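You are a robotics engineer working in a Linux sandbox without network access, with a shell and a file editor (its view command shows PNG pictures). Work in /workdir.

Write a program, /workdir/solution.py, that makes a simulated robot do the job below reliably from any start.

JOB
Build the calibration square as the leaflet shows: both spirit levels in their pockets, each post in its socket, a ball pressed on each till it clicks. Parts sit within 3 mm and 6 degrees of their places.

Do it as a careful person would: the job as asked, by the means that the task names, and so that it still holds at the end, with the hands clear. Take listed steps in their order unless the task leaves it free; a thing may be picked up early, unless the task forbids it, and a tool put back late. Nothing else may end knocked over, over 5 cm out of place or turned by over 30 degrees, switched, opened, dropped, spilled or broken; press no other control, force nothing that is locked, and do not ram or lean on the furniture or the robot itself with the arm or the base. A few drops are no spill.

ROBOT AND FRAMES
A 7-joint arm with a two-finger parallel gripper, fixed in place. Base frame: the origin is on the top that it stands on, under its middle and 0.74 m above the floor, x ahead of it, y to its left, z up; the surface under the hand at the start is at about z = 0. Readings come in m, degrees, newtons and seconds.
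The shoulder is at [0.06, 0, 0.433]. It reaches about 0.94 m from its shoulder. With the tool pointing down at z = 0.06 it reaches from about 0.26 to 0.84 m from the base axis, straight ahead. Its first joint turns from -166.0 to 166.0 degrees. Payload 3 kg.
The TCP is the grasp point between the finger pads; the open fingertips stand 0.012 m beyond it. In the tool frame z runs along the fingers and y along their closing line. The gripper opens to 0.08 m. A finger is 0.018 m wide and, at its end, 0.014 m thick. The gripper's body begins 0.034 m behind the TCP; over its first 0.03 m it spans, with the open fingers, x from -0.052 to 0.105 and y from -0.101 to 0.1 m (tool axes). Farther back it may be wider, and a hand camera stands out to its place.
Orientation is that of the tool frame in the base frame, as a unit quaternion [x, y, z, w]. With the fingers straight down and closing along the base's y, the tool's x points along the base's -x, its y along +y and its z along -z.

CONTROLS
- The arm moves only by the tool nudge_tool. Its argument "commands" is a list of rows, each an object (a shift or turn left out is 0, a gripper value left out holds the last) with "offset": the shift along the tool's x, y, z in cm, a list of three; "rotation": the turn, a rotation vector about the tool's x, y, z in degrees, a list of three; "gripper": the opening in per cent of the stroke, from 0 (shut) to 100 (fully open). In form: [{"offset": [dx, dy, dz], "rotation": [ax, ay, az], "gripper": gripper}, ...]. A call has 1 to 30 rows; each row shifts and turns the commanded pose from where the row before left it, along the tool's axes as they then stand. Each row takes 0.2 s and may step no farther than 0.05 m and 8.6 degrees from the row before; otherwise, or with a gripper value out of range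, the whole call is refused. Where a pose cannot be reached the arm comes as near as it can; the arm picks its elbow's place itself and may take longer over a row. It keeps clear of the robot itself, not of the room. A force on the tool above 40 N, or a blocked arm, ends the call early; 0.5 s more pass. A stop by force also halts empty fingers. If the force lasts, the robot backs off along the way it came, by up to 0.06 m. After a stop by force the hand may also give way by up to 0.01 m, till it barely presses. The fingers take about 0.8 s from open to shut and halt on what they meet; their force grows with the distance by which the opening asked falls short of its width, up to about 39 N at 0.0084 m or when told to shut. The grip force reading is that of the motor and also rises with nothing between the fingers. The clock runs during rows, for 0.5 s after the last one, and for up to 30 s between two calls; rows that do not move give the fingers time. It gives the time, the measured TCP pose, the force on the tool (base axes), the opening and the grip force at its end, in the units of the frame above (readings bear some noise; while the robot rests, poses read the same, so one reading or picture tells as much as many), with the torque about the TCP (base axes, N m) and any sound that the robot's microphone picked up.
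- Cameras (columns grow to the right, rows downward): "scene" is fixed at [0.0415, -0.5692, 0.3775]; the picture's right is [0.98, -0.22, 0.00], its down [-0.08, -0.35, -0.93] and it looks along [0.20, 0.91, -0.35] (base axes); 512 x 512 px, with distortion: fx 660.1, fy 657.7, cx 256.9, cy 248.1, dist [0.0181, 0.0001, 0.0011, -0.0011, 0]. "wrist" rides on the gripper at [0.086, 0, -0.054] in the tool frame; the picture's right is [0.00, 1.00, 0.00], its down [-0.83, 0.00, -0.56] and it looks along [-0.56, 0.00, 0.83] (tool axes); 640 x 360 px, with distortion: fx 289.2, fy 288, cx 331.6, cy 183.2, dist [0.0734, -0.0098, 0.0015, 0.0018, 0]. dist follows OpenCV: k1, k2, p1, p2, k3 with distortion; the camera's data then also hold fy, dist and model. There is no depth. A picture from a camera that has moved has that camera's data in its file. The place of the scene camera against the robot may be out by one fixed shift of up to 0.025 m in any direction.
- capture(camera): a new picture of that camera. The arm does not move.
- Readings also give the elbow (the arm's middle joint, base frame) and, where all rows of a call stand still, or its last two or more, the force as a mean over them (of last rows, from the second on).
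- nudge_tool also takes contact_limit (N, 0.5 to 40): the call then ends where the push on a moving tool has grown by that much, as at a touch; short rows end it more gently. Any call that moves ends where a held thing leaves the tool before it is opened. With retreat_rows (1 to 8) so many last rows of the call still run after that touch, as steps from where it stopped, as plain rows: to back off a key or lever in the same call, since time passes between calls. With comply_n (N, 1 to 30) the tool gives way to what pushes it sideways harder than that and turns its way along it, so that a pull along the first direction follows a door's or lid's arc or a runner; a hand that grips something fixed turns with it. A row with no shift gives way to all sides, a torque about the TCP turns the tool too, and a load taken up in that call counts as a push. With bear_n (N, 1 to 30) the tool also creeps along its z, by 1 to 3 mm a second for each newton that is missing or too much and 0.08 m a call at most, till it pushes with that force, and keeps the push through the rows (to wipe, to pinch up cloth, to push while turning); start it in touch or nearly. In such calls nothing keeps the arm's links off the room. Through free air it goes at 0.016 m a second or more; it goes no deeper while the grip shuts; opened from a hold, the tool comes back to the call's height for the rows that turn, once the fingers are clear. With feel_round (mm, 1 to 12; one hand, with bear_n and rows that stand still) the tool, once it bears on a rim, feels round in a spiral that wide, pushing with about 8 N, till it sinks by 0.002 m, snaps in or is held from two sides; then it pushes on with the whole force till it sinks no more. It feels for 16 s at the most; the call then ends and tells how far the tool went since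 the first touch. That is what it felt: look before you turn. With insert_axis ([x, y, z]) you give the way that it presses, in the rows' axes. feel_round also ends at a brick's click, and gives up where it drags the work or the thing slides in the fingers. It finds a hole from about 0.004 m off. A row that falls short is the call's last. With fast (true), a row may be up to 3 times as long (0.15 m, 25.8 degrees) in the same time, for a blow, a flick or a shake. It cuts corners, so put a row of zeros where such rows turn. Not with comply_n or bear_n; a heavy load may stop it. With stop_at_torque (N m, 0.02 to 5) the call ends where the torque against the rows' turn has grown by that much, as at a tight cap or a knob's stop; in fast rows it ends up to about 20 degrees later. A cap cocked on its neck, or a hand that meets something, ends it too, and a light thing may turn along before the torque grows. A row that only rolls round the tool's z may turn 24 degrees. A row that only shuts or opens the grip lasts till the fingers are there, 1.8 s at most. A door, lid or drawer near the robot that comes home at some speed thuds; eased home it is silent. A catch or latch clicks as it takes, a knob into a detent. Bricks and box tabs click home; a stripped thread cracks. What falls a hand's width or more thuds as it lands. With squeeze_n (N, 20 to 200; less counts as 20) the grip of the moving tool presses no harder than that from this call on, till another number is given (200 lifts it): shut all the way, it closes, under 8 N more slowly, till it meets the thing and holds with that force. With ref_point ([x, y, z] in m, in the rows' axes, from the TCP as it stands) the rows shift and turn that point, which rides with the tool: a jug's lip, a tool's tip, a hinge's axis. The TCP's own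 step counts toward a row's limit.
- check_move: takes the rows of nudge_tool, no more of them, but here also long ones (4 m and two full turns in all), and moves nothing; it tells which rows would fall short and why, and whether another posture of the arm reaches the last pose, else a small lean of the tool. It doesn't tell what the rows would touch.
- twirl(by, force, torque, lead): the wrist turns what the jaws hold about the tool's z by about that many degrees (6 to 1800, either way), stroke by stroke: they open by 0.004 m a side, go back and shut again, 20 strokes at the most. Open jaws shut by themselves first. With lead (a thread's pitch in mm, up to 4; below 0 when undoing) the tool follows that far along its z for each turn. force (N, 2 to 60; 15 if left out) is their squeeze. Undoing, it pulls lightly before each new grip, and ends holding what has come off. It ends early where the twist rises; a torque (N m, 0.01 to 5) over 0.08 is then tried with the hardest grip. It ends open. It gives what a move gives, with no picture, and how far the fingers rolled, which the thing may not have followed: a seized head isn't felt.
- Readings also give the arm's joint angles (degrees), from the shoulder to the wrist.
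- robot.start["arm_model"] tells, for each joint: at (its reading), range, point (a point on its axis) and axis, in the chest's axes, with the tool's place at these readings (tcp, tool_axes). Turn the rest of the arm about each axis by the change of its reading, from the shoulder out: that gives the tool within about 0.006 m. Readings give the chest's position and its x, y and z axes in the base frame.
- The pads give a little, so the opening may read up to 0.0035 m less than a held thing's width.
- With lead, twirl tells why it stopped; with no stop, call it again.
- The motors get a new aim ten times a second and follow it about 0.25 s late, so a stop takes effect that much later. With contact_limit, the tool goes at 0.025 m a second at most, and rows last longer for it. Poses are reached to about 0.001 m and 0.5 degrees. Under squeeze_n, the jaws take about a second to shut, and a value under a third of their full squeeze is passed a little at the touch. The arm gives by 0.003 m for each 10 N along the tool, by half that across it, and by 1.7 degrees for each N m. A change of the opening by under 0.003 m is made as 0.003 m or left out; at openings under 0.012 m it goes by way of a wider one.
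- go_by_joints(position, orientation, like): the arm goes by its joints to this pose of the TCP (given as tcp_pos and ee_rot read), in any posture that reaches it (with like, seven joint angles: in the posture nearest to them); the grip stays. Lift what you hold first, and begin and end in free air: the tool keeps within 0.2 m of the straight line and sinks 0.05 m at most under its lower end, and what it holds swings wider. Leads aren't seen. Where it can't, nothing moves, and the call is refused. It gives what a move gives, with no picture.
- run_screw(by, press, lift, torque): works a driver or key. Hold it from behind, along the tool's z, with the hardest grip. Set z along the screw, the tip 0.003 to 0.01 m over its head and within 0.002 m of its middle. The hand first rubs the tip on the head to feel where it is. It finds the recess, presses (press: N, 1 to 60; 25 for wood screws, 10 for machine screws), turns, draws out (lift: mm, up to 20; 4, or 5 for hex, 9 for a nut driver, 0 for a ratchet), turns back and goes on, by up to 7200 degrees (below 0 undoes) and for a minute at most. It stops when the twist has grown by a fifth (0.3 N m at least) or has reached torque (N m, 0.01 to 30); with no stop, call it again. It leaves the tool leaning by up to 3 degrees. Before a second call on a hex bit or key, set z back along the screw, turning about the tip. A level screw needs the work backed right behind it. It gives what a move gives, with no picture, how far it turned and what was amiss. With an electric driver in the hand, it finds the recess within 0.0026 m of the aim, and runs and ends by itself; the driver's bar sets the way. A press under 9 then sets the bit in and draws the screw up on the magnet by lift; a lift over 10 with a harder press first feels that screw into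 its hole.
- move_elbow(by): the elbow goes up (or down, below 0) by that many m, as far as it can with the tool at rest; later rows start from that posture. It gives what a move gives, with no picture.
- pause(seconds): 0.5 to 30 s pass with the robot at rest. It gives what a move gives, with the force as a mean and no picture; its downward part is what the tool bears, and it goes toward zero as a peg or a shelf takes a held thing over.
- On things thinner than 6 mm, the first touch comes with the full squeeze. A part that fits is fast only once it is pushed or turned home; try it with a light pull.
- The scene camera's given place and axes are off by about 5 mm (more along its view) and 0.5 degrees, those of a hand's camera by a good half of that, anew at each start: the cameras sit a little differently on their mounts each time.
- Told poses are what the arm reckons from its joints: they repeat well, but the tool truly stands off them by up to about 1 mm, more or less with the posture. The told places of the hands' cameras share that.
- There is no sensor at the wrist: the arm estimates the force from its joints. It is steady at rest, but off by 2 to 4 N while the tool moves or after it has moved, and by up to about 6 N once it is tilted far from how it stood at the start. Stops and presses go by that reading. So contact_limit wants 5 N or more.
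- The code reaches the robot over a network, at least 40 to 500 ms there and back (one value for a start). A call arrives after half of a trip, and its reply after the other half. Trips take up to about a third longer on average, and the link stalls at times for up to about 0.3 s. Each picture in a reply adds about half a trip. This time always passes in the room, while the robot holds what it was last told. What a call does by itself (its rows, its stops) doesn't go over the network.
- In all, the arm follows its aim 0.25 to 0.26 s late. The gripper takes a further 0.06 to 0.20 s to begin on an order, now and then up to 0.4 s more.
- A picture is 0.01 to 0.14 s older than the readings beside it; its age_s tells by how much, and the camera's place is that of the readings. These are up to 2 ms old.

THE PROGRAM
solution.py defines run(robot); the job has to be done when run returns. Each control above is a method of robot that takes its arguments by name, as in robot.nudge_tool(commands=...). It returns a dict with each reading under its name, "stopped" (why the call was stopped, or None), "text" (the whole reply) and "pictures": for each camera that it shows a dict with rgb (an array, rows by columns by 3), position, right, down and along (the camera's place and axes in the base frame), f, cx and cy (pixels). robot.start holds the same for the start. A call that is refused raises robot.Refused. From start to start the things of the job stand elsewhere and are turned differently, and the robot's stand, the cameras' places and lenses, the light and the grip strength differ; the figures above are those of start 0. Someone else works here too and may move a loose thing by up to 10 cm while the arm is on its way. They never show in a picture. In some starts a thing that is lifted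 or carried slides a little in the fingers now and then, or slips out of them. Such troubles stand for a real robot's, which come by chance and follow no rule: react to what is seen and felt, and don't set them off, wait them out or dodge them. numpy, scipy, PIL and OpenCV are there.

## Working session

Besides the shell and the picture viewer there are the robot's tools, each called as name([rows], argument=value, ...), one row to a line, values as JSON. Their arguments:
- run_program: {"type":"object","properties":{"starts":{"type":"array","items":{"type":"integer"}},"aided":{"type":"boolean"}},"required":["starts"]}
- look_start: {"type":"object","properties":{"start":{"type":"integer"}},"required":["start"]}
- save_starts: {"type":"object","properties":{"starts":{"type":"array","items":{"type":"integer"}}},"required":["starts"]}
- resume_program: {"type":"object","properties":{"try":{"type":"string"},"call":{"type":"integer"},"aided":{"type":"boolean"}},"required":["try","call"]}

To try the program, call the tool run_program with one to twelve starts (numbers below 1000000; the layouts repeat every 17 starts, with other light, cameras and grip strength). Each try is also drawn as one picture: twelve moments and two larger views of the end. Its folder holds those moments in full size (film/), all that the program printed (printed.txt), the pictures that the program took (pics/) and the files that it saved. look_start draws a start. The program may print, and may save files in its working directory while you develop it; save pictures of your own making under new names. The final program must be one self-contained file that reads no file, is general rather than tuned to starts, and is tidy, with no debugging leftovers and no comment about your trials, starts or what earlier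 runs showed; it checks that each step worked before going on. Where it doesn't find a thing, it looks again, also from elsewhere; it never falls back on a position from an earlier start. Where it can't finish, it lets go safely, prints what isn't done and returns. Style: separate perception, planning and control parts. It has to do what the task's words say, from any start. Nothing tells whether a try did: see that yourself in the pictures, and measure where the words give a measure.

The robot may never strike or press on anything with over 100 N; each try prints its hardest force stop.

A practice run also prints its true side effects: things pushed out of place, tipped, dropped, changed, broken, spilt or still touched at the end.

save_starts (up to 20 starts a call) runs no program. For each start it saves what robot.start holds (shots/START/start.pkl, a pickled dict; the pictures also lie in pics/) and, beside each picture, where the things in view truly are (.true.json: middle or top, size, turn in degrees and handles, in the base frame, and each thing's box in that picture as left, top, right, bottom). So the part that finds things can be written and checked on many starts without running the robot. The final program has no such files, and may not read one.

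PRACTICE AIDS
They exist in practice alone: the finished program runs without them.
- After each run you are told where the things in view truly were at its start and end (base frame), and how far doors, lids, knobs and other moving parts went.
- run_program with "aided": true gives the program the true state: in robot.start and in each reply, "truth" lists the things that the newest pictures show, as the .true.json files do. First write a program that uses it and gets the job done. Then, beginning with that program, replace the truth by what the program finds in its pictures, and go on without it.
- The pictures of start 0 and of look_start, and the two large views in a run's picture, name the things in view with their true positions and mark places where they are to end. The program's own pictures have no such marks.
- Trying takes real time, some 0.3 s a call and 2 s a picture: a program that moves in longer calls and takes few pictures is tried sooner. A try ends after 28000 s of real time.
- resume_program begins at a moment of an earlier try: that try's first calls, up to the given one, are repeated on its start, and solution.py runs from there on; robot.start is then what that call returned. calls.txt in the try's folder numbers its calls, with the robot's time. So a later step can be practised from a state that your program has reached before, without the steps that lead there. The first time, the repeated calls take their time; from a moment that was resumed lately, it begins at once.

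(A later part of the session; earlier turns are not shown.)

```bash
cd /workdir/dev; sed -n 365,410p src/10_geometry.py; sed -n 1,90p src/20_views.py
```

```text
        self.frame, self.leaflet = make_frame(), make_leaflet()
        self.post_board = make_board("post board", 0.025, POST_BOARD_TOP, 0)
        self.ball_board = make_board("ball board", 0.02, BALL_BOARD_TOP, 0.006)
        self.levels = [make_level() for _ in POCKETS]
        self.posts = {colour: make_post(colour) for colour in SOCKETS}
        self.balls = [make_ball() for _ in SOCKETS]
        self.parts = self.levels + list(self.posts.values()) + self.balls
        self.things = [self.frame, self.leaflet, self.post_board, self.ball_board] + self.parts
        self.places = self._leaflet_steps()
        self.wall = Boxes()
        self.hold = None

    def _leaflet_steps(self):
        """The places to fill, in the leaflet's order. The balls go on the short posts first, for room."""
        places = [Place(f"the level in the {arm} arm", self.levels, self.frame, pocket @ pose((LEVEL_HALF[2] + 0.0005) * UP), 0.004)
                  for arm, pocket in zip(("long", "short"), POCKETS)]
        places += [Place(f"the {colour} post", [self.posts[colour]], self.frame, pose((*socket, SOCKET_TOP)), SPIGOT)
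                   for colour, socket in SOCKETS.items()]
        return places + [Place(f"the ball on the {colour} post", self.balls, self.posts[colour], pose((length + BALL_HEIGHT) * UP), PIN)
                         for colour, length in sorted(POST_LENGTH.items(), key=lambda item: item[1])]

    @property
    def missing(self):
        held = self.hold and self.hold.part
        return [thing for thing in self.things if thing.pose is None and thing.place is None and thing is not held]

    def settle(self):
        """Puts the seated parts where their holders now carry them."""
        for place in self.places:
            if place.occupant is not None:
                place.occupant.pose = None if place.holder.pose is None else place.holder.pose @ place.offset

    def solids(self, *left_out):
        """The boxes of the wall and of all things whose places are known."""
        return sum((thing.body.at(thing.pose) for thing in self.things if thing.pose is not None and thing not in left_out), self.wall)

    def tall_solids(self):
        return STAND + self.solids(self.frame, self.post_board, self.ball_board, *self.parts)

    def floor_under(self, points):
        """The height of the table, the board or the frame's bar under each point."""
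        floor, ground = np.zeros(len(points)), points * (1, 1, 0)
        for thing, top in ((self.ball_board, BALL_BOARD_TOP), (self.post_board, POST_BOARD_TOP), (self.frame, BAR_TOP)):
            if thing.pose is not None:
                floor[thing.body.at(thing.pose).distance(ground + 0.005 * UP) == 0] = top
        return floor
# =============================================================================================
# Perception
# =============================================================================================

WHITE = 160.0
# The least and the most hue, in degrees, and saturation of each colour.
COLOURS = {"red": (-12, 20, 0.43, 1), "yellow": (36, 56, 0.56, 1), "lime": (58, 86, 0.17, 1), "green": (95, 160, 0.4, 1),
           "blue": (203, 235, 0.43, 1), "wood": (20, 44, 0.2, 0.58)}
SHADES = {
    "light": lambda r, g, b: (r + g + b) / 3,
    "dark": lambda r, g, b: -(r + g + b) / 3,
    "red": lambda r, g, b: r - 1.3 * g + 0.3 * b,
    "green": lambda r, g, b: g - (r + b) / 2,
    "blue": lambda r, g, b: b - (r + g) / 2,
    "yellow": lambda r, g, b: np.maximum((r + g) / 2 - 1.5 * b, 0),
    "lime": lambda r, g, b: g - b,
    "wood": lambda r, g, b: r - b,
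}
MOUNT_SPREAD = np.array([0.004] * 3 + [0.007] * 3)
EDGE_CONTRAST = 3.5

Fit = namedtuple("Fit", "pose support seen")


class Camera:
    """What the pictures tell of the wrist camera: its error on its mount, and the colour it gives to the table."""

    def __init__(self):
        self.mount = np.zeros(6)
        self.whites = []

    def view(self, picture, opening):
        rgb = picture["rgb"].astype(np.float32)
        brightness = rgb.sum(2)
        self.whites.append(np.median(rgb[brightness >= np.percentile(brightness, 70)], axis=0))
        tint = np.median(self.whites / np.mean(self.whites, axis=1, keepdims=True), axis=0)
        return View(picture, rgb * (WHITE / tint / np.median(np.mean(self.whites, axis=1))), self.mount, opening)


class View:
    """One picture of the wrist camera, in colours that make the table a neutral grey."""

    def __init__(self, picture, rgb, mount, opening):
        self.rgb = rgb.astype(np.float32)
        self.told = np.eye(4)
        self.told[:3, :3] = np.column_stack([picture[axis] for axis in ("right", "down", "along")])
        self.told[:3, 3] = picture["position"]
        self.focal = np.array([picture["f"], picture.get("fy", picture["f"])])
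        self.centre = np.array([picture["cx"], picture["cy"]])
        self.dist = np.asarray(picture.get("dist", np.zeros(5)), float)
        self.size = np.array(self.rgb.shape[1::-1])
        self.mount = mount
        self.tool = self.told @ inverse(CAMERA_IN_TOOL)
        self.fingers = finger_boxes(opening).at(self.tool)
        self.shades = {}

    @property
    def camera(self):
        return self.told @ pose(self.mount[:3], self.mount[3:])

    @property
    def eye(self):
        return self.camera[:3, 3]

    def from_tool(self, tool):
        """What the camera would take in with the tool at another pose; it has no picture of its own."""
        view = copy(self)
        view.tool, view.told, view.fingers = tool, tool @ CAMERA_IN_TOOL, self.fingers.at(tool @ inverse(self.tool))
        return view

    def past(self, hold):
        """This view, with a held part counted among what hides the table."""
        view = copy(self)
        view.fingers = self.fingers + (hold.body.at(self.tool) if hold else Boxes())
        return view

    def project(self, points, camera=None):
        """The pixels of points; far outside the picture for those that the lens does not take in."""
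        camera = self.camera if camera is None else camera
        local = (points - camera[:3, 3]) @ camera[:3, :3]
        depth = np.maximum(local[..., 2], 1e-3)
        x, y = np.clip(local[..., 0] / depth, -1.6, 1.6), np.clip(local[..., 1] / depth, -1.6, 1.6)
        k1, k2, p1, p2, k3 = self.dist
        r2 = x * x + y * y
        radial = 1 + r2 * (k1 + r2 * (k2 + r2 * k3))
        bent = np.stack([x * radial + 2 * p1 * x * y + p2 * (r2 + 2 * x * x),
                         y * radial + p1 * (r2 + 2 * y * y) + 2 * p2 * x * y], axis=-1)
        return np.where(local[..., 2:] > 1e-3, bent * self.focal + self.centre, -1e3)

    def rays(self, pixels):
```

```bash
cd /workdir/dev; cat src/32_parts.py
```

```text
# ----- Finding the parts -----

WELL_SEEN = 0.55
BALL_LIKE = 0.4
COLLAR_EVIDENCE = 1.3


def occluders(world, part=None):
    """What may hide a part: all other solids, shrunk so that they do not hide what merely touches them."""
    return STAND + world.solids(part).grown(-0.001)


def best_views(views, point, blockers, count=6):
    """The views that show a point from nearest by."""
    showing = [view for view in views if view.sees(point[None], blockers, border=8)[0]]
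    return sorted(showing, key=lambda view: np.linalg.norm(view.eye - point))[:count]


def resting_pose(world, part, T):
    """The nearest pose in which a post or a level can rest, and how far it may be from that; T if there is none."""
    x, y, z = T[:3, 3]
    floor, lean = world.floor_under(T[None, :3, 3])[0], lean_of(T)
    if part.kind == "post" and lean < np.radians(8):
        heights = np.array([SPIGOT, POST_BOARD_TOP, SOCKET_TOP])
        return pose((x, y, heights[np.abs(heights - z).argmin()])), [0.004, 0.004, 0.001, 0.012, 0.012, 0]
    if part.kind == "post" and abs(lean - np.pi / 2) < np.radians(5) and abs(z - floor - POST_RADIUS) < 0.004:
        return pose_along((x, y, floor + POST_RADIUS), T[:3, 2] * (1, 1, 0)), [0.004, 0.004, 0.001, 0.01, 0.01, 0.1]
    if part.kind == "level" and abs(T[2, 0]) < 0.1 and abs(z - floor - LEVEL_HALF[2]) < 0.004:
        roll = np.round(np.arctan2(T[2, 1], T[2, 2]) / (np.pi / 2)) * np.pi / 2
        return flat_pose(x, y, floor + LEVEL_HALF[2], yaw_of(T)) @ pose(turn=roll * EX), [0.004, 0.004, 0.001, 0, 0, 0.1]
    return T, [0.003, 0.003, 0.003, 0.1, 0.1, 0.1]


def blob_rays(view, colour):
    """The rays through the middles of the patches of one colour."""
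    _, _, stats, middles = cv2.connectedComponentsWithStats(view.mask(colour).astype(np.uint8))
    middles = middles[1:][stats[1:, cv2.CC_STAT_AREA] >= 8]
    return view.rays(middles) if len(middles) else np.zeros((0, 3))


def coloured_spots(views, colour, blockers):
    """Places near the table that show a colour in two views or more, those seen most often first."""
    rays, points = [(view.eye, blob_rays(view, colour)) for view in views], [np.zeros((0, 3))]
    for (eye_a, rays_a), (eye_b, rays_b) in combinations(rays, 2):
        meeting, miss = meeting_points(eye_a, rays_a[:, None], eye_b, rays_b[None])
        points.append(meeting[(miss < 0.008) & (meeting[..., 2] > -0.008) & (meeting[..., 2] < 0.15)])
    points, spots = np.vstack(points), []
    points = points[blockers.distance(points) > 0.008]
    while len(points) and len(spots) < 5:
        close = np.linalg.norm(points[:, None] - points, axis=2) < 0.014
        group = close[close.sum(1).argmax()]
        spots.append(np.median(points[group], axis=0))
        points = points[~group]
    return spots


def painted_surface(part):
    """Points on the coloured faces of a level or a post, and their normals, each as long as its patch is large."""
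    if part.kind == "level":
        normals = np.repeat([EY, -EY, UP, -UP], 6, axis=0)
        return LEVEL_HALF[1] * normals + np.tile([-0.017, -0.012, -0.007, 0.007, 0.012, 0.017], 4)[:, None] * EX, normals
    length, round_ = POST_LENGTH[part.colour], circle(1.0, 0, count=6)
    points = [POST_RADIUS * round_ + share * length * UP for share in (0.1, 0.3, 0.5, 0.7, 0.9)] + [0.0042 * round_ + length * UP]
    return np.vstack(points), np.vstack(5 * [round_ * length / 0.013] + [np.tile(UP, (6, 1))])


def colour_fill(views, part, poses, blockers):
    """For each pose, the share of the part that shows its colour. Faces seen at a slant count little, for they mirror the room."""
    poses = np.asarray(poses)
    points, normals = (vectors @ np.swapaxes(poses[:, :3, :3], 1, 2) for vectors in painted_surface(part))
    points += poses[:, None, :3, 3]
    hits, seen = 0.15, 0.5
    for view in views:
        weight = np.maximum((unit(normals) * unit(view.eye - points)).sum(2), 0) ** 3 * np.linalg.norm(normals, axis=2)
        weight[weight > 0] *= view.sees(points[weight > 0], blockers)
        hits = hits + (weight * sample(view.mask(part.colour), view.project(points))).sum(1)
        seen = seen + weight.sum(1)
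    return hits / seen


def fit_coloured(world, part, views, guess, reaches=(6, 4, 2.5, 2), least_fill=0.14):
    """The pose of a level or a post near `guess`; no support unless the outline is filled with its colour."""
    start, spread = resting_pose(world, part, guess)
    fit = fit_outlines(views, part.outlines[:1], start, spread, occluders(world, part), reaches)
    return fit if colour_fill(views, part, [fit.pose], occluders(world, part))[0] > least_fill else Fit(guess, 0.0, fit.seen)


def post_holes(world):
    """The mouths of the frame's sockets and of the post board's holes."""
    holes = [apply(world.frame.pose, (*socket, SOCKET_TOP)) for socket in SOCKETS.values()]
    if world.post_board.pose is not None:
        holes += [apply(world.post_board.pose, (x, 0, POST_BOARD_TOP)) for x in BOARD_STATIONS]
    return np.array(holes)


def likely_poses(world, part, spot):
    """Sets of poses that a level or a post with its middle near `spot` may have, the likeliest set first."""
    level_axes = circle(1.0, 0, count=72)[:36]
    floor = world.floor_under(spot[None])[0]
    if part.kind == "level":
        along = pose(turn=-np.pi / 2 * EY)
        yield [pose_along((*spot[:2], floor + LEVEL_HALF[2]), axis) @ along for axis in level_axes]
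    else:
        along = pose(-POST_LENGTH[part.colour] / 2 * UP)
        yield [pose(min(post_holes(world), key=lambda hole: np.linalg.norm(hole - spot)))]
        yield [pose_along((*spot[:2], floor + POST_RADIUS), axis) @ along for axis in level_axes]
    yield [pose_along(spot, axis) @ along for axis in directions(1200)[:600]]


def fit_at_spot(world, part, views, spot):
    """The best fit of a level or a post whose middle is near `spot`."""
    blockers, best = occluders(world, part), Fit(None, 0.0, 0.0)
    for handicap, poses in zip((0, 0.08, 0.16), likely_poses(world, part, spot)):
        fill = colour_fill(views, part, poses, blockers)
        if fill.max() > 0.4 and best.support < 0.75:
            fit = fit_coloured(world, part, views, poses[fill.argmax()], (8, 6, 4, 2.5, 2), 0.5)
            best = fit if fit.support - handicap > best.support else best
    if part.kind == "post" and best.support and lean_of(best.pose) > np.radians(45):
        ends = (best.pose, best.pose @ pose(POST_LENGTH[part.colour] * UP, np.pi * EY))
        best = best._replace(pose=max(ends, key=lambda T: steel_contrast(views, part, T, blockers)))
    return best


def steel_contrast(views, post, T, blockers):
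    """The mean contrast along the outlines of a post's spigot and pin, which tells its two ends apart."""
    contrasts = [edge_offsets(view, shade, view.project(apply(T, points)), normals, 1.0)[1] for view in views
                 for shade, _, points, normals in list(visible_contours(view, post.outlines, T, blockers))[1:] if len(points)]
    return np.minimum(np.concatenate(contrasts), 4 * EDGE_CONTRAST).mean() if contrasts else 0.0


def edge_directions(flat):
    """The edges of a laid-out picture as complex numbers whose angle is twice their direction."""
    flat = cv2.GaussianBlur(np.log(flat + 8), (0, 0), 0.6)
    slope = cv2.Sobel(flat, -1, 1, 0, scale=1 / 8) + 1j * cv2.Sobel(flat, -1, 0, 1, scale=1 / 8)
    return (slope ** 2 / (np.abs(slope) + 1e-6) / (np.abs(slope) + 0.025)).mean(2)


def round_spots(world, views):
    """Places on the table, the boards and the frame that are ringed by edges as a ball is, the roundest first."""
    cell, spots = 0.002, []
    patch = ground_grid((0, 0), 0.02, cell, 0)
    offset = patch[..., 1] + 1j * patch[..., 0]
    ring = np.exp(-((np.abs(offset) - BALL_RADIUS - 0.0005) / 0.002) ** 2)
    kernel = ring * np.exp(2j * np.angle(offset)) / ring.sum()
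    for place, reach, floor in ((world.frame, 0.8, 0.0), (world.frame, 0.25, BAR_TOP),
                                (world.ball_board, 0.12, BALL_BOARD_TOP), (world.post_board, 0.12, POST_BOARD_TOP)):
        if place.pose is not None:
            grid = ground_grid(place.pose[:3, 3], reach, cell, floor + BALL_HEIGHT)
            edges, weights = mosaic(views, lambda view: view.rgb, grid, world.tall_solids(), edge_directions)
            roundness = sum(cv2.filter2D(take(edges).astype(np.float32), -1, take(kernel).astype(np.float32)) for take in (np.real, np.imag))
            peaks = (roundness == cv2.dilate(roundness, np.ones((7, 7)))) & (roundness > 0.1) & (weights > 0.1)
            points = grid[peaks]
            borne = (floor == 0) | (place.body.at(place.pose).distance(points) < BALL_HEIGHT + 0.0005)
            free = borne & (world.floor_under(points) <= floor) & (world.solids(world.ball_board, world.post_board).distance(points) > 0.004)
            spots += zip(roundness[peaks][free], points[free])
    return [spot for _, spot in sorted(spots, key=lambda item: -item[0])[:40]]


def across_sight(view, centres):
    """For each centre: the ray to it, and two unit vectors across that ray."""
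    ray = unit(centres - view.eye)[:, None]
    right = unit(np.cross(ray, UP + 1e-6 * EX))
    return ray, right, np.cross(right, ray)


def ball_shading(view, centres, blockers):
    """How well the picture round each centre matches a grey ball lit from above, over its own soft shadow."""
    u, v = ground_grid((0, 0), 1.8, 0.2, 0).reshape(-1, 3).T[:2]
    u, v = u[np.hypot(u, v) < 1.85], v[np.hypot(u, v) < 1.85]
    ray, right, above = across_sight(view, centres)
    across = u[:, None] * right + v[:, None] * above
    height = across[..., 2] - ray[..., 2] * np.sqrt(np.maximum(1 - u * u - v * v, 0))
    to_floor = across - ray * (across[..., 2:] + BALL_HEIGHT / BALL_RADIUS) / np.minimum(ray[..., 2:], -0.1)
    inside = np.clip((1.08 - np.hypot(u, v)) / 0.16, 0, 1)
    expected = inside * (0.71 + 0.36 * height) + (1 - inside) * (1 - 1.1 / (to_floor ** 2).sum(2) ** 2)
    points = centres[:, None] + BALL_RADIUS * across
    rgb = sample(view.rgb, view.project(points))
    light = rgb.mean(2)
    usual = np.percentile(light[:, inside == 1], 70, axis=1, keepdims=True)
    black, grey = light < 0.4 * usual, (np.ptp(rgb, axis=2) < 0.17 * light + 4) & (rgb[..., 1] < 1.05 * light + 2)
    middle = len(centres) // 2
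    behind = centres[middle] + 0.9 * BALL_RADIUS * to_floor[middle]
    shown = view.sees(points[middle], blockers) & ((inside == 1) | ~blockers.hide(view.eye, behind))
    weight = shown * (grey | (inside == 1)) * ~black + 1e-9
    a, b = (values - np.average(values, 1, weight, keepdims=True) for values in (light, expected))
    match = (weight * a * b).sum(1) / np.sqrt((weight * (a * a + (0.025 * usual) ** 2)).sum(1) * (weight * b * b).sum(1) + 1e-9)
    plain = (grey | black)[:, inside == 1].mean(1) - np.maximum(black[:, inside == 1].mean(1) - 0.35, 0)
    return match * plain ** 2 * (usual[:, 0] > 0.25 * WHITE)


def ball_rim(view, centres, blockers):
    """For each centre, how much of a ball's outline round it lies on a sharp edge."""
    _, right, above = across_sight(view, centres)
    ring = circle(BALL_RADIUS, 0, count=64)
    points = centres[:, None] + ring[:, :1] * right + ring[:, 1:2] * above
    pixels = view.project(points)
    outward = unit(pixels - pixels.mean(1, keepdims=True))
    step = sum(weight * sample(view.rgb, pixels + offset * outward) for offset, weight in ((-3, -0.5), (-1, 1.5), (1, -1.5), (3, 0.5)))
    contrast = np.sqrt((step.reshape(len(centres), -1, 4, 3).mean(2) ** 2).mean(2))
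    shown = view.sees(points[len(centres) // 2], blockers).reshape(-1, 4).all(1)
    return np.clip(contrast / EDGE_CONTRAST - 0.4, 0, 1) @ shown / max(shown.sum(), len(shown) / 2)


def fit_ball(world, ball, views, guess):
    """Where a ball rests near `guess`, by its shading and its rim. The support is how much more it is like a ball there than beside."""
    blockers, centre = occluders(world, ball), guess[:3, 3]

    def mean(measure, centres):
        scores = [measure(view, centres.reshape(-1, 3), blockers) for view in views]
        return np.average(scores, 0, [sharpness(view.eye, centre) for view in views]).reshape(centres.shape[:-1])

    centres = ground_grid(centre, 0.008, 0.0005, centre[2])
    shading = zoom(mean(ball_shading, centres[::4, ::4]), len(centres) / len(centres[::4]), order=1)
    centre = centres.reshape(-1, 3)[(shading + mean(ball_rim, centres)).argmax()]
    around = np.insert(circle(0.011, centre[2], centre[:2], 16), 8, centre, axis=0)
    likeness = (mean(ball_shading, around) + mean(ball_rim, around)) / 2
    return Fit(shifted(guess, centre - guess[:3, 3]), likeness[8] - max(0.0, np.delete(likeness, 8).max()) / 2, 1.0)


def collar_pose(world, ball, views, T):
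    """T turned so that the ball's collar covers the most black. Unless that is much, it lies as in T if the views allow it, or stands."""
    centre, blockers = T[:3, 3], occluders(world, ball)
    collar = np.vstack([circle(0.0025, -BALL_HEIGHT, count=6), circle(0.0043, -BALL_HEIGHT, count=12), circle(0.0052, -0.0092, count=18)])
    facing = np.vstack([np.tile(-UP, (18, 1)), circle(1.0, 0, count=18)])
    poses = np.array([pose_along(centre, axis) for axis in directions(900)])
    points, normals = (vectors @ np.swapaxes(poses[:, :3, :3], 1, 2) for vectors in (collar, facing))
    dark_things, areas = STAND + FRAME_BARS.at(world.frame.pose), []
    for view in views:
        ray = unit(centre - view.eye)
        off_ball = np.linalg.norm(np.cross(points, ray), axis=2) > BALL_RADIUS + 0.0004
        flat = (centre + points).reshape(-1, 3)
        before_dark = (dark_things + view.fingers).grown(0.001).hide(view.eye, flat + 0.05 * ray).reshape(off_ball.shape)
        shown = view.sees(flat, blockers).reshape(off_ball.shape) & np.where(off_ball, ~before_dark, points @ ray < 0)
        usual = np.percentile(sample(view.shade("light"), view.project(centre + 0.008 * directions(40))), 70)
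        light, brown = (sample(view.shade(shade), view.project(centre + points)) for shade in ("light", "wood"))
        blackness = np.clip((0.45 - (light + 2 * np.maximum(brown, 0)) / usual) / 0.15, -1, 1)
        areas.append((shown * blackness * np.maximum(-normals @ ray, 0)).sum(1))
    black = np.average(areas, 0, [sharpness(view.eye, centre) for view in views])
    standing, lying = lean_of(poses) < np.radians(45), lean_of(poses) > np.radians(63)
    as_before = lying & (poses[:, :3, 2] @ T[:3, 2] > np.cos(np.radians(10)))
    if black[lying].max() > max(0.0, black[standing].max()) + COLLAR_EVIDENCE:
        return poses[lying][black[lying].argmax()]
    return T if (black[as_before] > -COLLAR_EVIDENCE / 2).any() else pose(centre)


def bubble_pose(world, level, views, T):
    """T rolled about the level's length so that z leaves the face with the bubble, or else the face seen least."""
    blockers, options = occluders(world, level), [T @ pose(turn=k * np.pi / 2 * EX) for k in (0, 1, -1, 2)]
    marks = np.array([(x, y, LEVEL_HALF[2]) for x in (0, -0.013, 0.013) for y in (-0.0012, 0.0012)])
    scores = []
    for option in options:
        points, score = apply(option, marks), 0.0
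        for view in views:
            facing = unit(view.eye - points[0]) @ option[:3, 2]
            if facing > 0.3 and view.sees(points, blockers).all():
                rgb = sample(view.rgb, view.project(points))
                paleness = rgb[:, 2] / (rgb[:, 1] + 1)
                score += (paleness[:2].mean() - paleness[2:].mean() - 0.08) * facing * sharpness(view.eye, points[0])
        scores.append(score)
    return options[int(np.argmax(scores))]


def fit_raised_ball(world, ball, views, guess):
    """The pose of a ball on a post near `guess`; no support unless its outline is filled with grey."""
    fit = fit_outlines(views, ball.outlines[:1], guess, [0.002] * 3 + [0] * 3, occluders(world, ball), (4, 2.5, 2))
    inside = fit.pose[:3, 3] + 0.7 * BALL_RADIUS * directions(80)
    rgb = np.vstack([sample(view.rgb, view.project(inside[view.sees(inside, occluders(world, ball))])) for view in views])
    return fit if (np.ptp(rgb, axis=1) < 0.25 * rgb.mean(1) + 4).sum() > 0.85 * len(rgb) else fit._replace(support=0.0)


def fit_part(world, part, views, guess):
    """The pose of a level, a post or a ball near `guess`."""
    if part.kind != "ball":
        return fit_coloured(world, part, views, guess)
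    return (fit_raised_ball if guess[2, 3] > SOCKET_TOP + POST_LENGTH["red"] else fit_ball)(world, part, views, guess)


def turned_as_seen(world, part, views, T):
    """T turned so that its z axis shows which side a ball or a level turns up."""
    return {"ball": collar_pose, "level": bubble_pose}[part.kind](world, part, views, T) if part.kind != "post" else T


def find_coloured(world, part, views):
    """Finds a level or a post: in the holes that show its colour, or wherever else that colour shows."""
    blockers, fits = occluders(world, part), []
    spots = coloured_spots(views, part.colour, blockers.grown(-0.008) + world.tall_solids())
    if part.kind == "post":
        holes = post_holes(world)
        fill = colour_fill(views, part, [pose(hole) for hole in holes], blockers)
        spots = [hole + POST_LENGTH[part.colour] / 2 * UP for hole in holes[fill > 0.4]] + spots
    for spot in spots:
        showing = best_views(views, spot, blockers)
        if len(showing) >= 2 and not any(fit.support > 0.75 for fit in fits):
            fits.append(fit_at_spot(world, part, showing, spot))
    fits = [fit for fit in fits if fit.support > WELL_SEEN and blockers.distance(part.body.at(fit.pose).poses[:1, :3, 3])[0] > 0]
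    if fits:
        T = max(fits, key=lambda fit: fit.support).pose
        part.pose = turned_as_seen(world, part, best_views(views, T[:3, 3], blockers), T)


def find_balls(world, wanted, views):
    found = []
    for spot in round_spots(world, views):
        showing = best_views(views, spot, occluders(world), 4)
        if len(showing) >= 2 and np.linalg.norm(showing[0].eye - spot) < 0.55 and within_reach(spot[None])[0]:
            found.append((fit_ball(world, wanted[0], showing, pose(spot)), showing))
    for fit, showing in sorted(found, key=lambda item: -item[0].support):
        vacant = world.solids(world.ball_board, world.post_board).distance(fit.pose[None, :3, 3])[0] > 0.005
        if wanted and vacant and fit.support > BALL_LIKE:
            ball = wanted.pop(0)
            ball.pose = collar_pose(world, ball, showing, fit.pose)


def within_reach(points):
    """Whether these places on the table are neither too far for the arm nor well under its stand."""
    covered = Boxes(STAND.poses[:1], STAND.halves[:1] + (-0.03, -0.03, 1)).distance(points) == 0
    return (np.linalg.norm(points - SHOULDER, axis=1) < 1.02) & ~covered
```

```bash
cd /workdir/dev; cat src/34_tracking.py src/40_planning.py src/42_looking.py
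```

```text
# ----- Keeping the world up to date -----

def refit(world, thing, views, guess):
    """A thing's fit to the views near the pose `guess`, or None if they show too little of that place."""
    blockers, middle = occluders(world, thing), apply(guess, thing.body.poses[0, :3, 3])
    showing = views if thing is world.frame else best_views(views, middle, blockers, 4 if thing in world.parts else 12)
    if sum(sharpness(view.eye, middle) for view in showing) < 0.5:
        return None
    if thing in world.parts:
        fit = fit_part(world, thing, showing, guess)
    else:
        fit = fit_outlines(showing, thing.outlines, flat_pose(*guess[:2, 3], 0, yaw_of(guess)), [0.004, 0.004, 0.0003, 0, 0, 0.03], blockers, (5, 3, 2))
    return fit if fit.seen * len(showing) > 0.35 else None


def check_thing(world, thing, views):
    """Refines a thing's pose from the views that show it; forgets the pose if they show that it is not there."""
    fit = refit(world, thing, views, thing.pose)
    if fit is None:
        return
    if fit.support < {"ball": BALL_LIKE, "level": 0.6, "post": 0.5}.get(thing.kind, 0.4):
        thing.forget()
    elif thing in world.parts:
        thing.pose = turned_as_seen(world, thing, best_views(views, thing.middle, occluders(world, thing), 4), fit.pose)
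    else:
        thing.pose = fit.pose


def sits_at(world, part, place, view):
    """Whether one view shows the part within 3 mm and 6 degrees of the place; None if it cannot tell."""
    fit = refit(world, part, [view], place.holder.pose @ place.offset)
    if fit is None:
        return None
    askew = np.linalg.norm(turn_between(place.pose, fit.pose)) if part.kind == "level" else lean_of(fit.pose)
    reach = 0.005 if part.kind == "ball" else 0.003
    return fit.support > 0.35 and gap_between(fit.pose, place.pose) < reach and askew < np.radians(6)


def check_place(world, place, views):
    """Frees a place that the views show without its part, and notes a missing part that they show in it."""
    part = place.occupant or next((part for part in place.parts if part in world.missing and part.last_seen is not None), None)
    if part is None or not place.ready or any(other.pose is not None and other is not part and gap_between(other.pose, place.pose) < 0.01 for other in place.parts):
        return
    showing = best_views(views, place.pose[:3, 3], occluders(world, part), 4)
    verdicts = [sits_at(world, part, place, view) for view in showing]
    if part.place is place and verdicts.count(False) >= 2 and not any(verdicts):
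        part.forget()
    elif part.place is None and verdicts.count(True) > max(1, verdicts.count(False)):
        part.pose = turned_as_seen(world, part, showing, place.pose)
        part.place = place if part.kind != "ball" and lean_of(part.pose) < 0.1 else None


def update_world(world, views, calibrate=False):
    """Checks the known things against fresh views and looks in them for the others."""
    if world.frame.pose is not None and not calibrate:
        check_thing(world, world.frame, views)
    if world.frame.pose is None or calibrate:
        find_frame(world, views, calibrate)
    if world.frame.pose is None:
        return
    if world.leaflet.pose is None:
        find_leaflet(world, views)
    world.settle()
    for thing in [world.post_board, world.ball_board] + world.parts:
        if thing.pose is not None and thing.place is None:
            check_thing(world, thing, views)
    for place in world.places:
        check_place(world, place, views)
    if world.post_board.pose is None or world.ball_board.pose is None:
        find_boards(world, views)
    for part in sorted(world.levels + list(world.posts.values()), key=lambda part: -POST_LENGTH.get(part.colour, 0)):
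        if part in world.missing:
            find_coloured(world, part, views)
    world.settle()
    lost_balls = [ball for ball in world.balls if ball in world.missing]
    if lost_balls:
        find_balls(world, lost_balls, views)


def is_gone(world, thing, view):
    """Whether this view plainly does not show a thing where it was."""
    fit = refit(world, thing, [view], thing.pose)
    return fit is not None and fit.support < (0.35 if thing.kind == "ball" else 0.25)


def track(world, thing, views):
    """A finer fit of the thing that the hand is nearing, to the views from its way. It keeps its spin about its own axis."""
    start, blockers = thing.pose, occluders(world, thing)
    if thing.kind == "ball":
        rough = fit_part(world, thing, views[:2], start)
        fine = fit_outlines(views[1:], thing.outlines[:1], rough.pose, [0.001] * 3 + [0] * 3, blockers, (4, 2.5, 2)) if views[1:] else rough
        return rough._replace(pose=fine.pose)
    flat = thing not in world.parts or (thing.kind == "level" and np.abs(start[2, 1:3]).max() > 0.999)
    turns = [0, 0, 0.05] if flat else [0.015, 0.015, 0] if lean_of(start) < np.radians(8) else [0.03, 0.03, 0.05]
    return fit_outlines(views, thing.outlines[:1] if thing in world.parts else thing.outlines, start,
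                        [0.003, 0.003, 0.001] + turns, blockers, (7, 4, 2.5, 2))


def lies_as_thought(world, part, views):
    """Whether these near views agree on which side a part turns up. If not, the part's pose is put right."""
    seen = turned_as_seen(world, part, views, part.pose)
    agree = seen[:3, 2] @ part.pose[:3, 2] > np.cos(np.radians(25))
    part.pose = part.pose if agree else seen
    return agree


def fit_hold(view, hold):
    """How a part now sits between the fingers, and the support for that. It may have slid down or turned about the closing line."""
    part, start, axes = hold.part, view.tool @ hold.offset, view.tool[:3, :3]
    outlines = part.outlines if part.kind == "ball" else part.outlines[:1]
    fit = fit_outlines([view], outlines, start, [0.0004, 0.001, 0.0004, 0.02, 0.015, 0.02 * (part.kind == "level")], reaches=(7, 4, 2.5, 2), axes=axes)
    unsure = fit.support < 0.5 or np.linalg.norm(((fit.pose - start)[:3, 3] @ axes)[::2]) > 0.001
    if unsure or fit.support < 0.92:
        ahead = unit(np.cross(axes[:, 1], -start[:3, 2] if start[:3, 2] @ axes[:, 2] < -0.6 else axes[:, 2]))
        axes = np.column_stack([ahead, axes[:, 1], np.cross(ahead, axes[:, 1])])
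        slides = np.arange(0, FINGERTIP + (0.016 if part.kind == "post" else 0), 0.003)
        slid = max((fit_outlines([view], outlines, shifted(start, slide * axes[:, 2]), [0.0005, 0.001, 0.003, 0.02, 0.08, 0], reaches=(10, 6, 4, 2.5, 2), axes=axes)
                    for slide in slides), key=lambda option: option.support)
        fit = slid if slid.support > fit.support + (-0.05 if unsure else 0.06) else fit
    return fit._replace(pose=inverse(view.tool) @ fit.pose)


# =============================================================================================
# Planning
# =============================================================================================

ROOMY = 0.03
JOINT_MARGIN = np.radians([4, 4, 4, 1.5, 4, 3, 8])
STRAIGHT_ELBOW = np.radians(27)


def elbow_up_posture(tools):
    """The joints that bring the tool near each pose with the arm in one upright plane."""
    wrist = tools[:, :3, 3] - WRIST_TO_TCP * tools[:, :3, 2] - SHOULDER
    heading = np.arctan2(wrist[:, 1], wrist[:, 0])
    lean = np.arctan2(tools[:, 0, 2] * np.cos(heading) + tools[:, 1, 2] * np.sin(heading), -tools[:, 2, 2])
    out = np.hypot(wrist[:, 0], wrist[:, 1]) - LINKS[6][0] * np.cos(lean)
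    rise = wrist[:, 2] - LINKS[6][0] * np.sin(lean)
    crank, upper, fore = LINKS[3][0], LINKS[2][1], LINKS[4][1]
    a, b = np.hypot(upper, crank), np.hypot(fore, crank)
    span = np.clip(np.hypot(out, rise), 0.2, a + b - 0.004)
    joints = np.zeros((len(tools), 7))
    joints[:, 0] = heading
    joints[:, 1] = np.arctan2(out, rise) - np.arccos((a * a + span ** 2 - b * b) / (2 * a * span)) - np.arctan2(crank, upper)
    joints[:, 3] = np.pi - np.arccos((a * a + b * b - span ** 2) / (2 * a * b)) + STRAIGHT_ELBOW
    joints[:, 5] = np.pi - joints[:, 1] - joints[:, 3] - lean
    rest = np.swapaxes(link_frames(joints)[:, -1, :3, :3], 1, 2) @ tools[:, :3, :3]
    roll, middle = np.arctan2(rest[:, 1, 0] - rest[:, 0, 1], rest[:, 0, 0] + rest[:, 1, 1]), JOINT_RANGE[6].mean()
    joints[:, 6] = (roll - middle + np.pi) % (2 * np.pi) - np.pi + middle
    return joints


def solve_joints(tools, near=None):
    """Joints for a stack of tool poses, and which of the poses they reach."""
    joints = elbow_up_posture(tools) if near is None else np.array(np.broadcast_to(near, (len(tools), 7)))
    low, high = JOINT_RANGE[:, 0] + JOINT_MARGIN, JOINT_RANGE[:, 1] - JOINT_MARGIN
    low[3] = STRAIGHT_ELBOW + np.radians(9)
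    open_ = np.arange(len(tools))
    for _ in range(30):
        if not len(open_):
            break
        joints[open_] = np.clip(joints[open_], low, high)
        frames, goals = link_frames(joints[open_]), tools[open_]
        turn = Rotation.from_matrix(goals[:, :3, :3] @ np.swapaxes(frames[:, -1, :3, :3], 1, 2)).as_rotvec()
        error = np.hstack([goals[:, :3, 3] - frames[:, -1, :3, 3], 0.3 * turn])
        off = np.linalg.norm(error, axis=1) > 3e-4
        open_, frames, error = open_[off], frames[off], error[off]
        axes = frames[:, :7, :3, 2] * JOINT_SIGN[:, None]
        effect = np.concatenate([np.cross(axes, frames[:, -1:, :3, 3] - frames[:, :7, :3, 3]), 0.3 * axes], axis=2)
        step = (effect @ np.linalg.solve(np.swapaxes(effect, 1, 2) @ effect + 5e-5 * np.eye(6), error[..., None]))[..., 0]
        joints[open_] += step * np.minimum(1, 0.3 / (np.abs(step).max(1, keepdims=True) + 1e-9))
    reached = np.ones(len(tools), bool)
    reached[open_] = False
    return joints, reached


def posture_cost(joints):
    """Grows as the arm stretches, twists out of its plane or nears a joint's end."""
    room = np.minimum(joints - JOINT_RANGE[:, 0], JOINT_RANGE[:, 1] - joints)
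    cramped = np.maximum(0, 1 - room / np.radians([20, 15, 20, 8, 20, 15, 25])) ** 2
    stretched = np.maximum(0, 1 - (joints[..., 3] - STRAIGHT_ELBOW) / np.radians(35)) ** 2
    return 1.5 * cramped.sum(-1) + 3 * stretched + 0.6 * (joints[..., 2] ** 2 + joints[..., 4] ** 2)


def clearance(moving, fixed):
    """For each of a stack of box sets, a lower bound of its gap to the fixed boxes; ROOMY at most."""
    gaps = np.full(len(moving.poses), ROOMY)
    centres, radii = moving.poses[..., :3, 3], np.linalg.norm(moving.halves, axis=1)
    for T, half in zip(fixed.poses, fixed.halves):
        outside = np.maximum(np.abs((centres - T[:3, 3]) @ T[:3, :3]) - half, 0)
        stack, box = np.nonzero((np.linalg.norm(outside, axis=-1) - radii < gaps[:, None]) & (gaps[:, None] > 0))
        if not len(stack):
            continue
        own = np.swapaxes(moving.poses[stack, box, :3, :3], 1, 2)
        other = np.broadcast_to(T[:3, :3].T, own.shape)
        apart = centres[stack, box] - T[:3, 3]
        axes = np.concatenate([own, other, unit(np.cross(own[:, :, None], other[:, None]).reshape(-1, 9, 3))], axis=1)
        gap = (np.abs(axes @ apart[..., None]) - np.abs(axes @ np.swapaxes(own, 1, 2)) @ moving.halves[box, :, None]
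               - np.abs(axes @ T[:3, :3]) @ half[:, None])
        np.minimum.at(gaps, stack, gap.max((1, 2)))
    return gaps


def lowest(boxes):
    """The height of the lowest corner of a box set, or of each in a stack."""
    return (boxes.poses[..., 2, 3] - (np.abs(boxes.poses[..., 2, :3]) * boxes.halves).sum(-1)).min(-1)


def arm_clearance(joints, obstacles):
    frames = link_frames(joints)
    links = [boxes.at(frames[:, k]) for k, boxes in FOREARM.items()]
    arm = links[0] + links[1] + links[2]
    return np.minimum.reduce([clearance(arm, obstacles), lowest(arm), clearance(links[2], STAND) + 0.01])


def body_clearance(joints, hand, obstacles):
    """The gap that arm and hand keep to the obstacles, the table and the robot's stand in each posture."""
    hand = hand.at(link_frames(joints)[:, -1])
    return np.minimum.reduce([clearance(hand, obstacles + STAND), lowest(hand), arm_clearance(joints, obstacles)])


def joint_line(start, end):
    """Closely spaced postures from one to another."""
    count = int(np.abs(end - start) @ [0.8, 0.8, 0.5, 0.6, 0.3, 0.3, 0.12] / 0.012) + 2
    return np.linspace(start, end, count)


def raised_posture(joints, height):
    """A posture with the tool at least this high, drawn toward mid reach where it has to be."""
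    tool = link_frames(joints)[-1]
    rise = np.array([0, 0, max(0.0, height - tool[2, 3])])
    out = (tool[:3, 3] - SHOULDER) * (1, 1, 0)
    inward = 0.52 * unit(out) - out
    options, reached = solve_joints(np.array([shifted(tool, rise + share * inward) for share in (0, 0.15, 0.35, 0.6, 1)]), joints)
    return options[reached.argmax()] if reached.any() else joints


def plan_route(start, goal, hand, obstacles, margin):
    """Postures to pass, each on a straight line in the joints from the last, or None. Low routes come first."""
    ends = body_clearance(np.array([start, goal]), hand, obstacles)
    end_points = link_frames(np.array([start, goal]))[:, -1, :3, 3]

    def is_free(route):
        postures = np.vstack([joint_line(a, b) for a, b in zip([start] + route, route)])
        travel = np.linalg.norm(link_frames(postures)[:, -1, None, :3, 3] - end_points, axis=2)
        needed = np.minimum((ends - 0.002 + 0.12 * travel).min(1), margin)
        return (body_clearance(postures, hand, obstacles) >= needed).all()

    if is_free([goal]):
        return [goal]
    for height in (0.12, 0.16, 0.2, 0.25, 0.3, 0.36, 0.43, 0.5):
        leave, arrive = raised_posture(start, height), raised_posture(goal, height)
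        middle = link_frames((leave + arrive) / 2)[-1]
        between = np.array([shifted(middle, (SHOULDER + radius * unit((middle[:3, 3] - SHOULDER) * (1, 1, 0)) - middle[:3, 3]) * (1, 1, 0))
                            for radius in (0.4, 0.55)])
        detours, reached = solve_joints(between, (leave + arrive) / 2)
        for route in [[arrive], [leave], [leave, arrive]] + [[leave, detour, arrive] for detour in detours[reached]]:
            if is_free(route + [goal]):
                return route + [goal]
    return None


# ----- Where to look -----

UNSEEN_ROOM = Boxes.spanning(((-1.2, 1.2), (-1.2, 1.2), (0, 0.28)))
LOOKOUT_HEIGHT = 0.38
FULL_COVER = 1.2

Lookout = namedtuple("Lookout", "tool joints cover")


def obstacles(world):
    """What the arm has to keep clear of; till the tall leaflet is found, that is all the room near the table."""
    return world.solids() if world.leaflet.pose is not None else UNSEEN_ROOM


def hand_boxes(world, opening):
    return PALM + finger_boxes(opening) + (world.hold.body if world.hold else Boxes())


def panorama(tool):
    """Tool poses that turn the camera all round, high over the place where the tool is."""
    position = np.append(tool[:2, 3], max(tool[2, 3], LOOKOUT_HEIGHT))
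    heading = np.arctan2(position[1], position[0] - SHOULDER[0])
    return [tool_pose(position, heading + np.radians(turn), np.radians(5)) for turn in (95, 180, 270, 360)]


def cover(view, points, blockers):
    """How much a view tells of each point on the table."""
    return view.sees(points, blockers, border=12) * np.minimum(sharpness(view.eye, points), 0.6 * FULL_COVER)


def lookouts(world, centre):
    """Free tool poses round `centre` from which to view the table, and their joints."""
    reach, heights = (0.2, [LOOKOUT_HEIGHT]) if world.leaflet.pose is None else (0.42, [0.22, 0.34])
    spots = np.vstack([ground_grid(centre, reach, 0.1, z).reshape(-1, 3) for z in heights])
    radius = np.linalg.norm((spots - SHOULDER)[:, :2], axis=1)
    spots = spots[(np.linalg.norm((spots - centre)[:, :2], axis=1) < reach + 0.01) & (radius > 0.3) & (radius < 0.72)]
    if world.leaflet.pose is not None:
        spots = spots[apply(inverse(world.leaflet.pose), spots)[:, 1] < 0]
    tools = np.array([tool_pose(spot, np.radians(yaw), np.radians(12)) for spot in spots for yaw in range(0, 360, 60)])
    joints, reached = solve_joints(tools)
    free = reached & (body_clearance(joints, hand_boxes(world, STROKE), obstacles(world)) >= ROOMY) & (posture_cost(joints) < 1.5)
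    return tools[free], joints[free]


def plan_looks(world, views, hints, joints, count):
    """The next few lookouts: those that add most to what the views tell of the places where things are likely."""
    centre = world.frame.pose[:3, 3] if world.frame.pose is not None else views[0].tool[:3, 3]
    known = np.array([thing.middle for thing in world.things if thing.pose is not None and thing is not world.leaflet] + [centre])
    points = ground_grid(centre, 0.72, 0.04, 0.01).reshape(-1, 3)
    points = points[within_reach(points)]

    def nearness(anchors, width):
        return np.exp(-np.linalg.norm((points[:, None] - anchors)[..., :2], axis=2).min(1) ** 2 / (2 * width ** 2))

    interest = 0.3 * nearness(centre[None], 0.3) + nearness(known, 0.1) + (12 * nearness(np.array(hints), 0.08) if hints else 0)
    doubtful = [part.middle for part in world.parts if part.pose is not None and part.place is None and not hints]
    points, interest = np.vstack([points, *doubtful]), np.append(interest, np.full(len(doubtful), 12.0))
    if world.leaflet.pose is None:
        points, interest = np.vstack([points, circle(0.38, 0.13, centre[:2])]), np.append(interest, np.full(32, 10.0))
    points, interest = points[interest > 0.05], interest[interest > 0.05]
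    blockers = world.tall_solids()
    covered = sum(cover(view, points, blockers) for view in views)
    options = [Lookout(tool, posture, cover(views[0].from_tool(tool), points, blockers)) for tool, posture in zip(*lookouts(world, centre))]
    eyes, chosen = [view.eye for view in views], []

    def worth(option):
        eye = (option.tool @ CAMERA_IN_TOOL)[:3, 3]
        gain = interest @ (np.exp(-2 * covered / FULL_COVER) * (1 - np.exp(-2 * option.cover / FULL_COVER)))
        return gain * min(1.0, np.linalg.norm(eyes - eye, axis=1).min() / 0.08) / (1 + 0.04 * np.abs(option.joints - joints).sum())

    while options and len(chosen) < count:
        chosen.append(max(options, key=worth))
        covered, joints = covered + chosen[-1].cover, chosen[-1].joints
        eyes.append((chosen[-1].tool @ CAMERA_IN_TOOL)[:3, 3])
    return chosen
```

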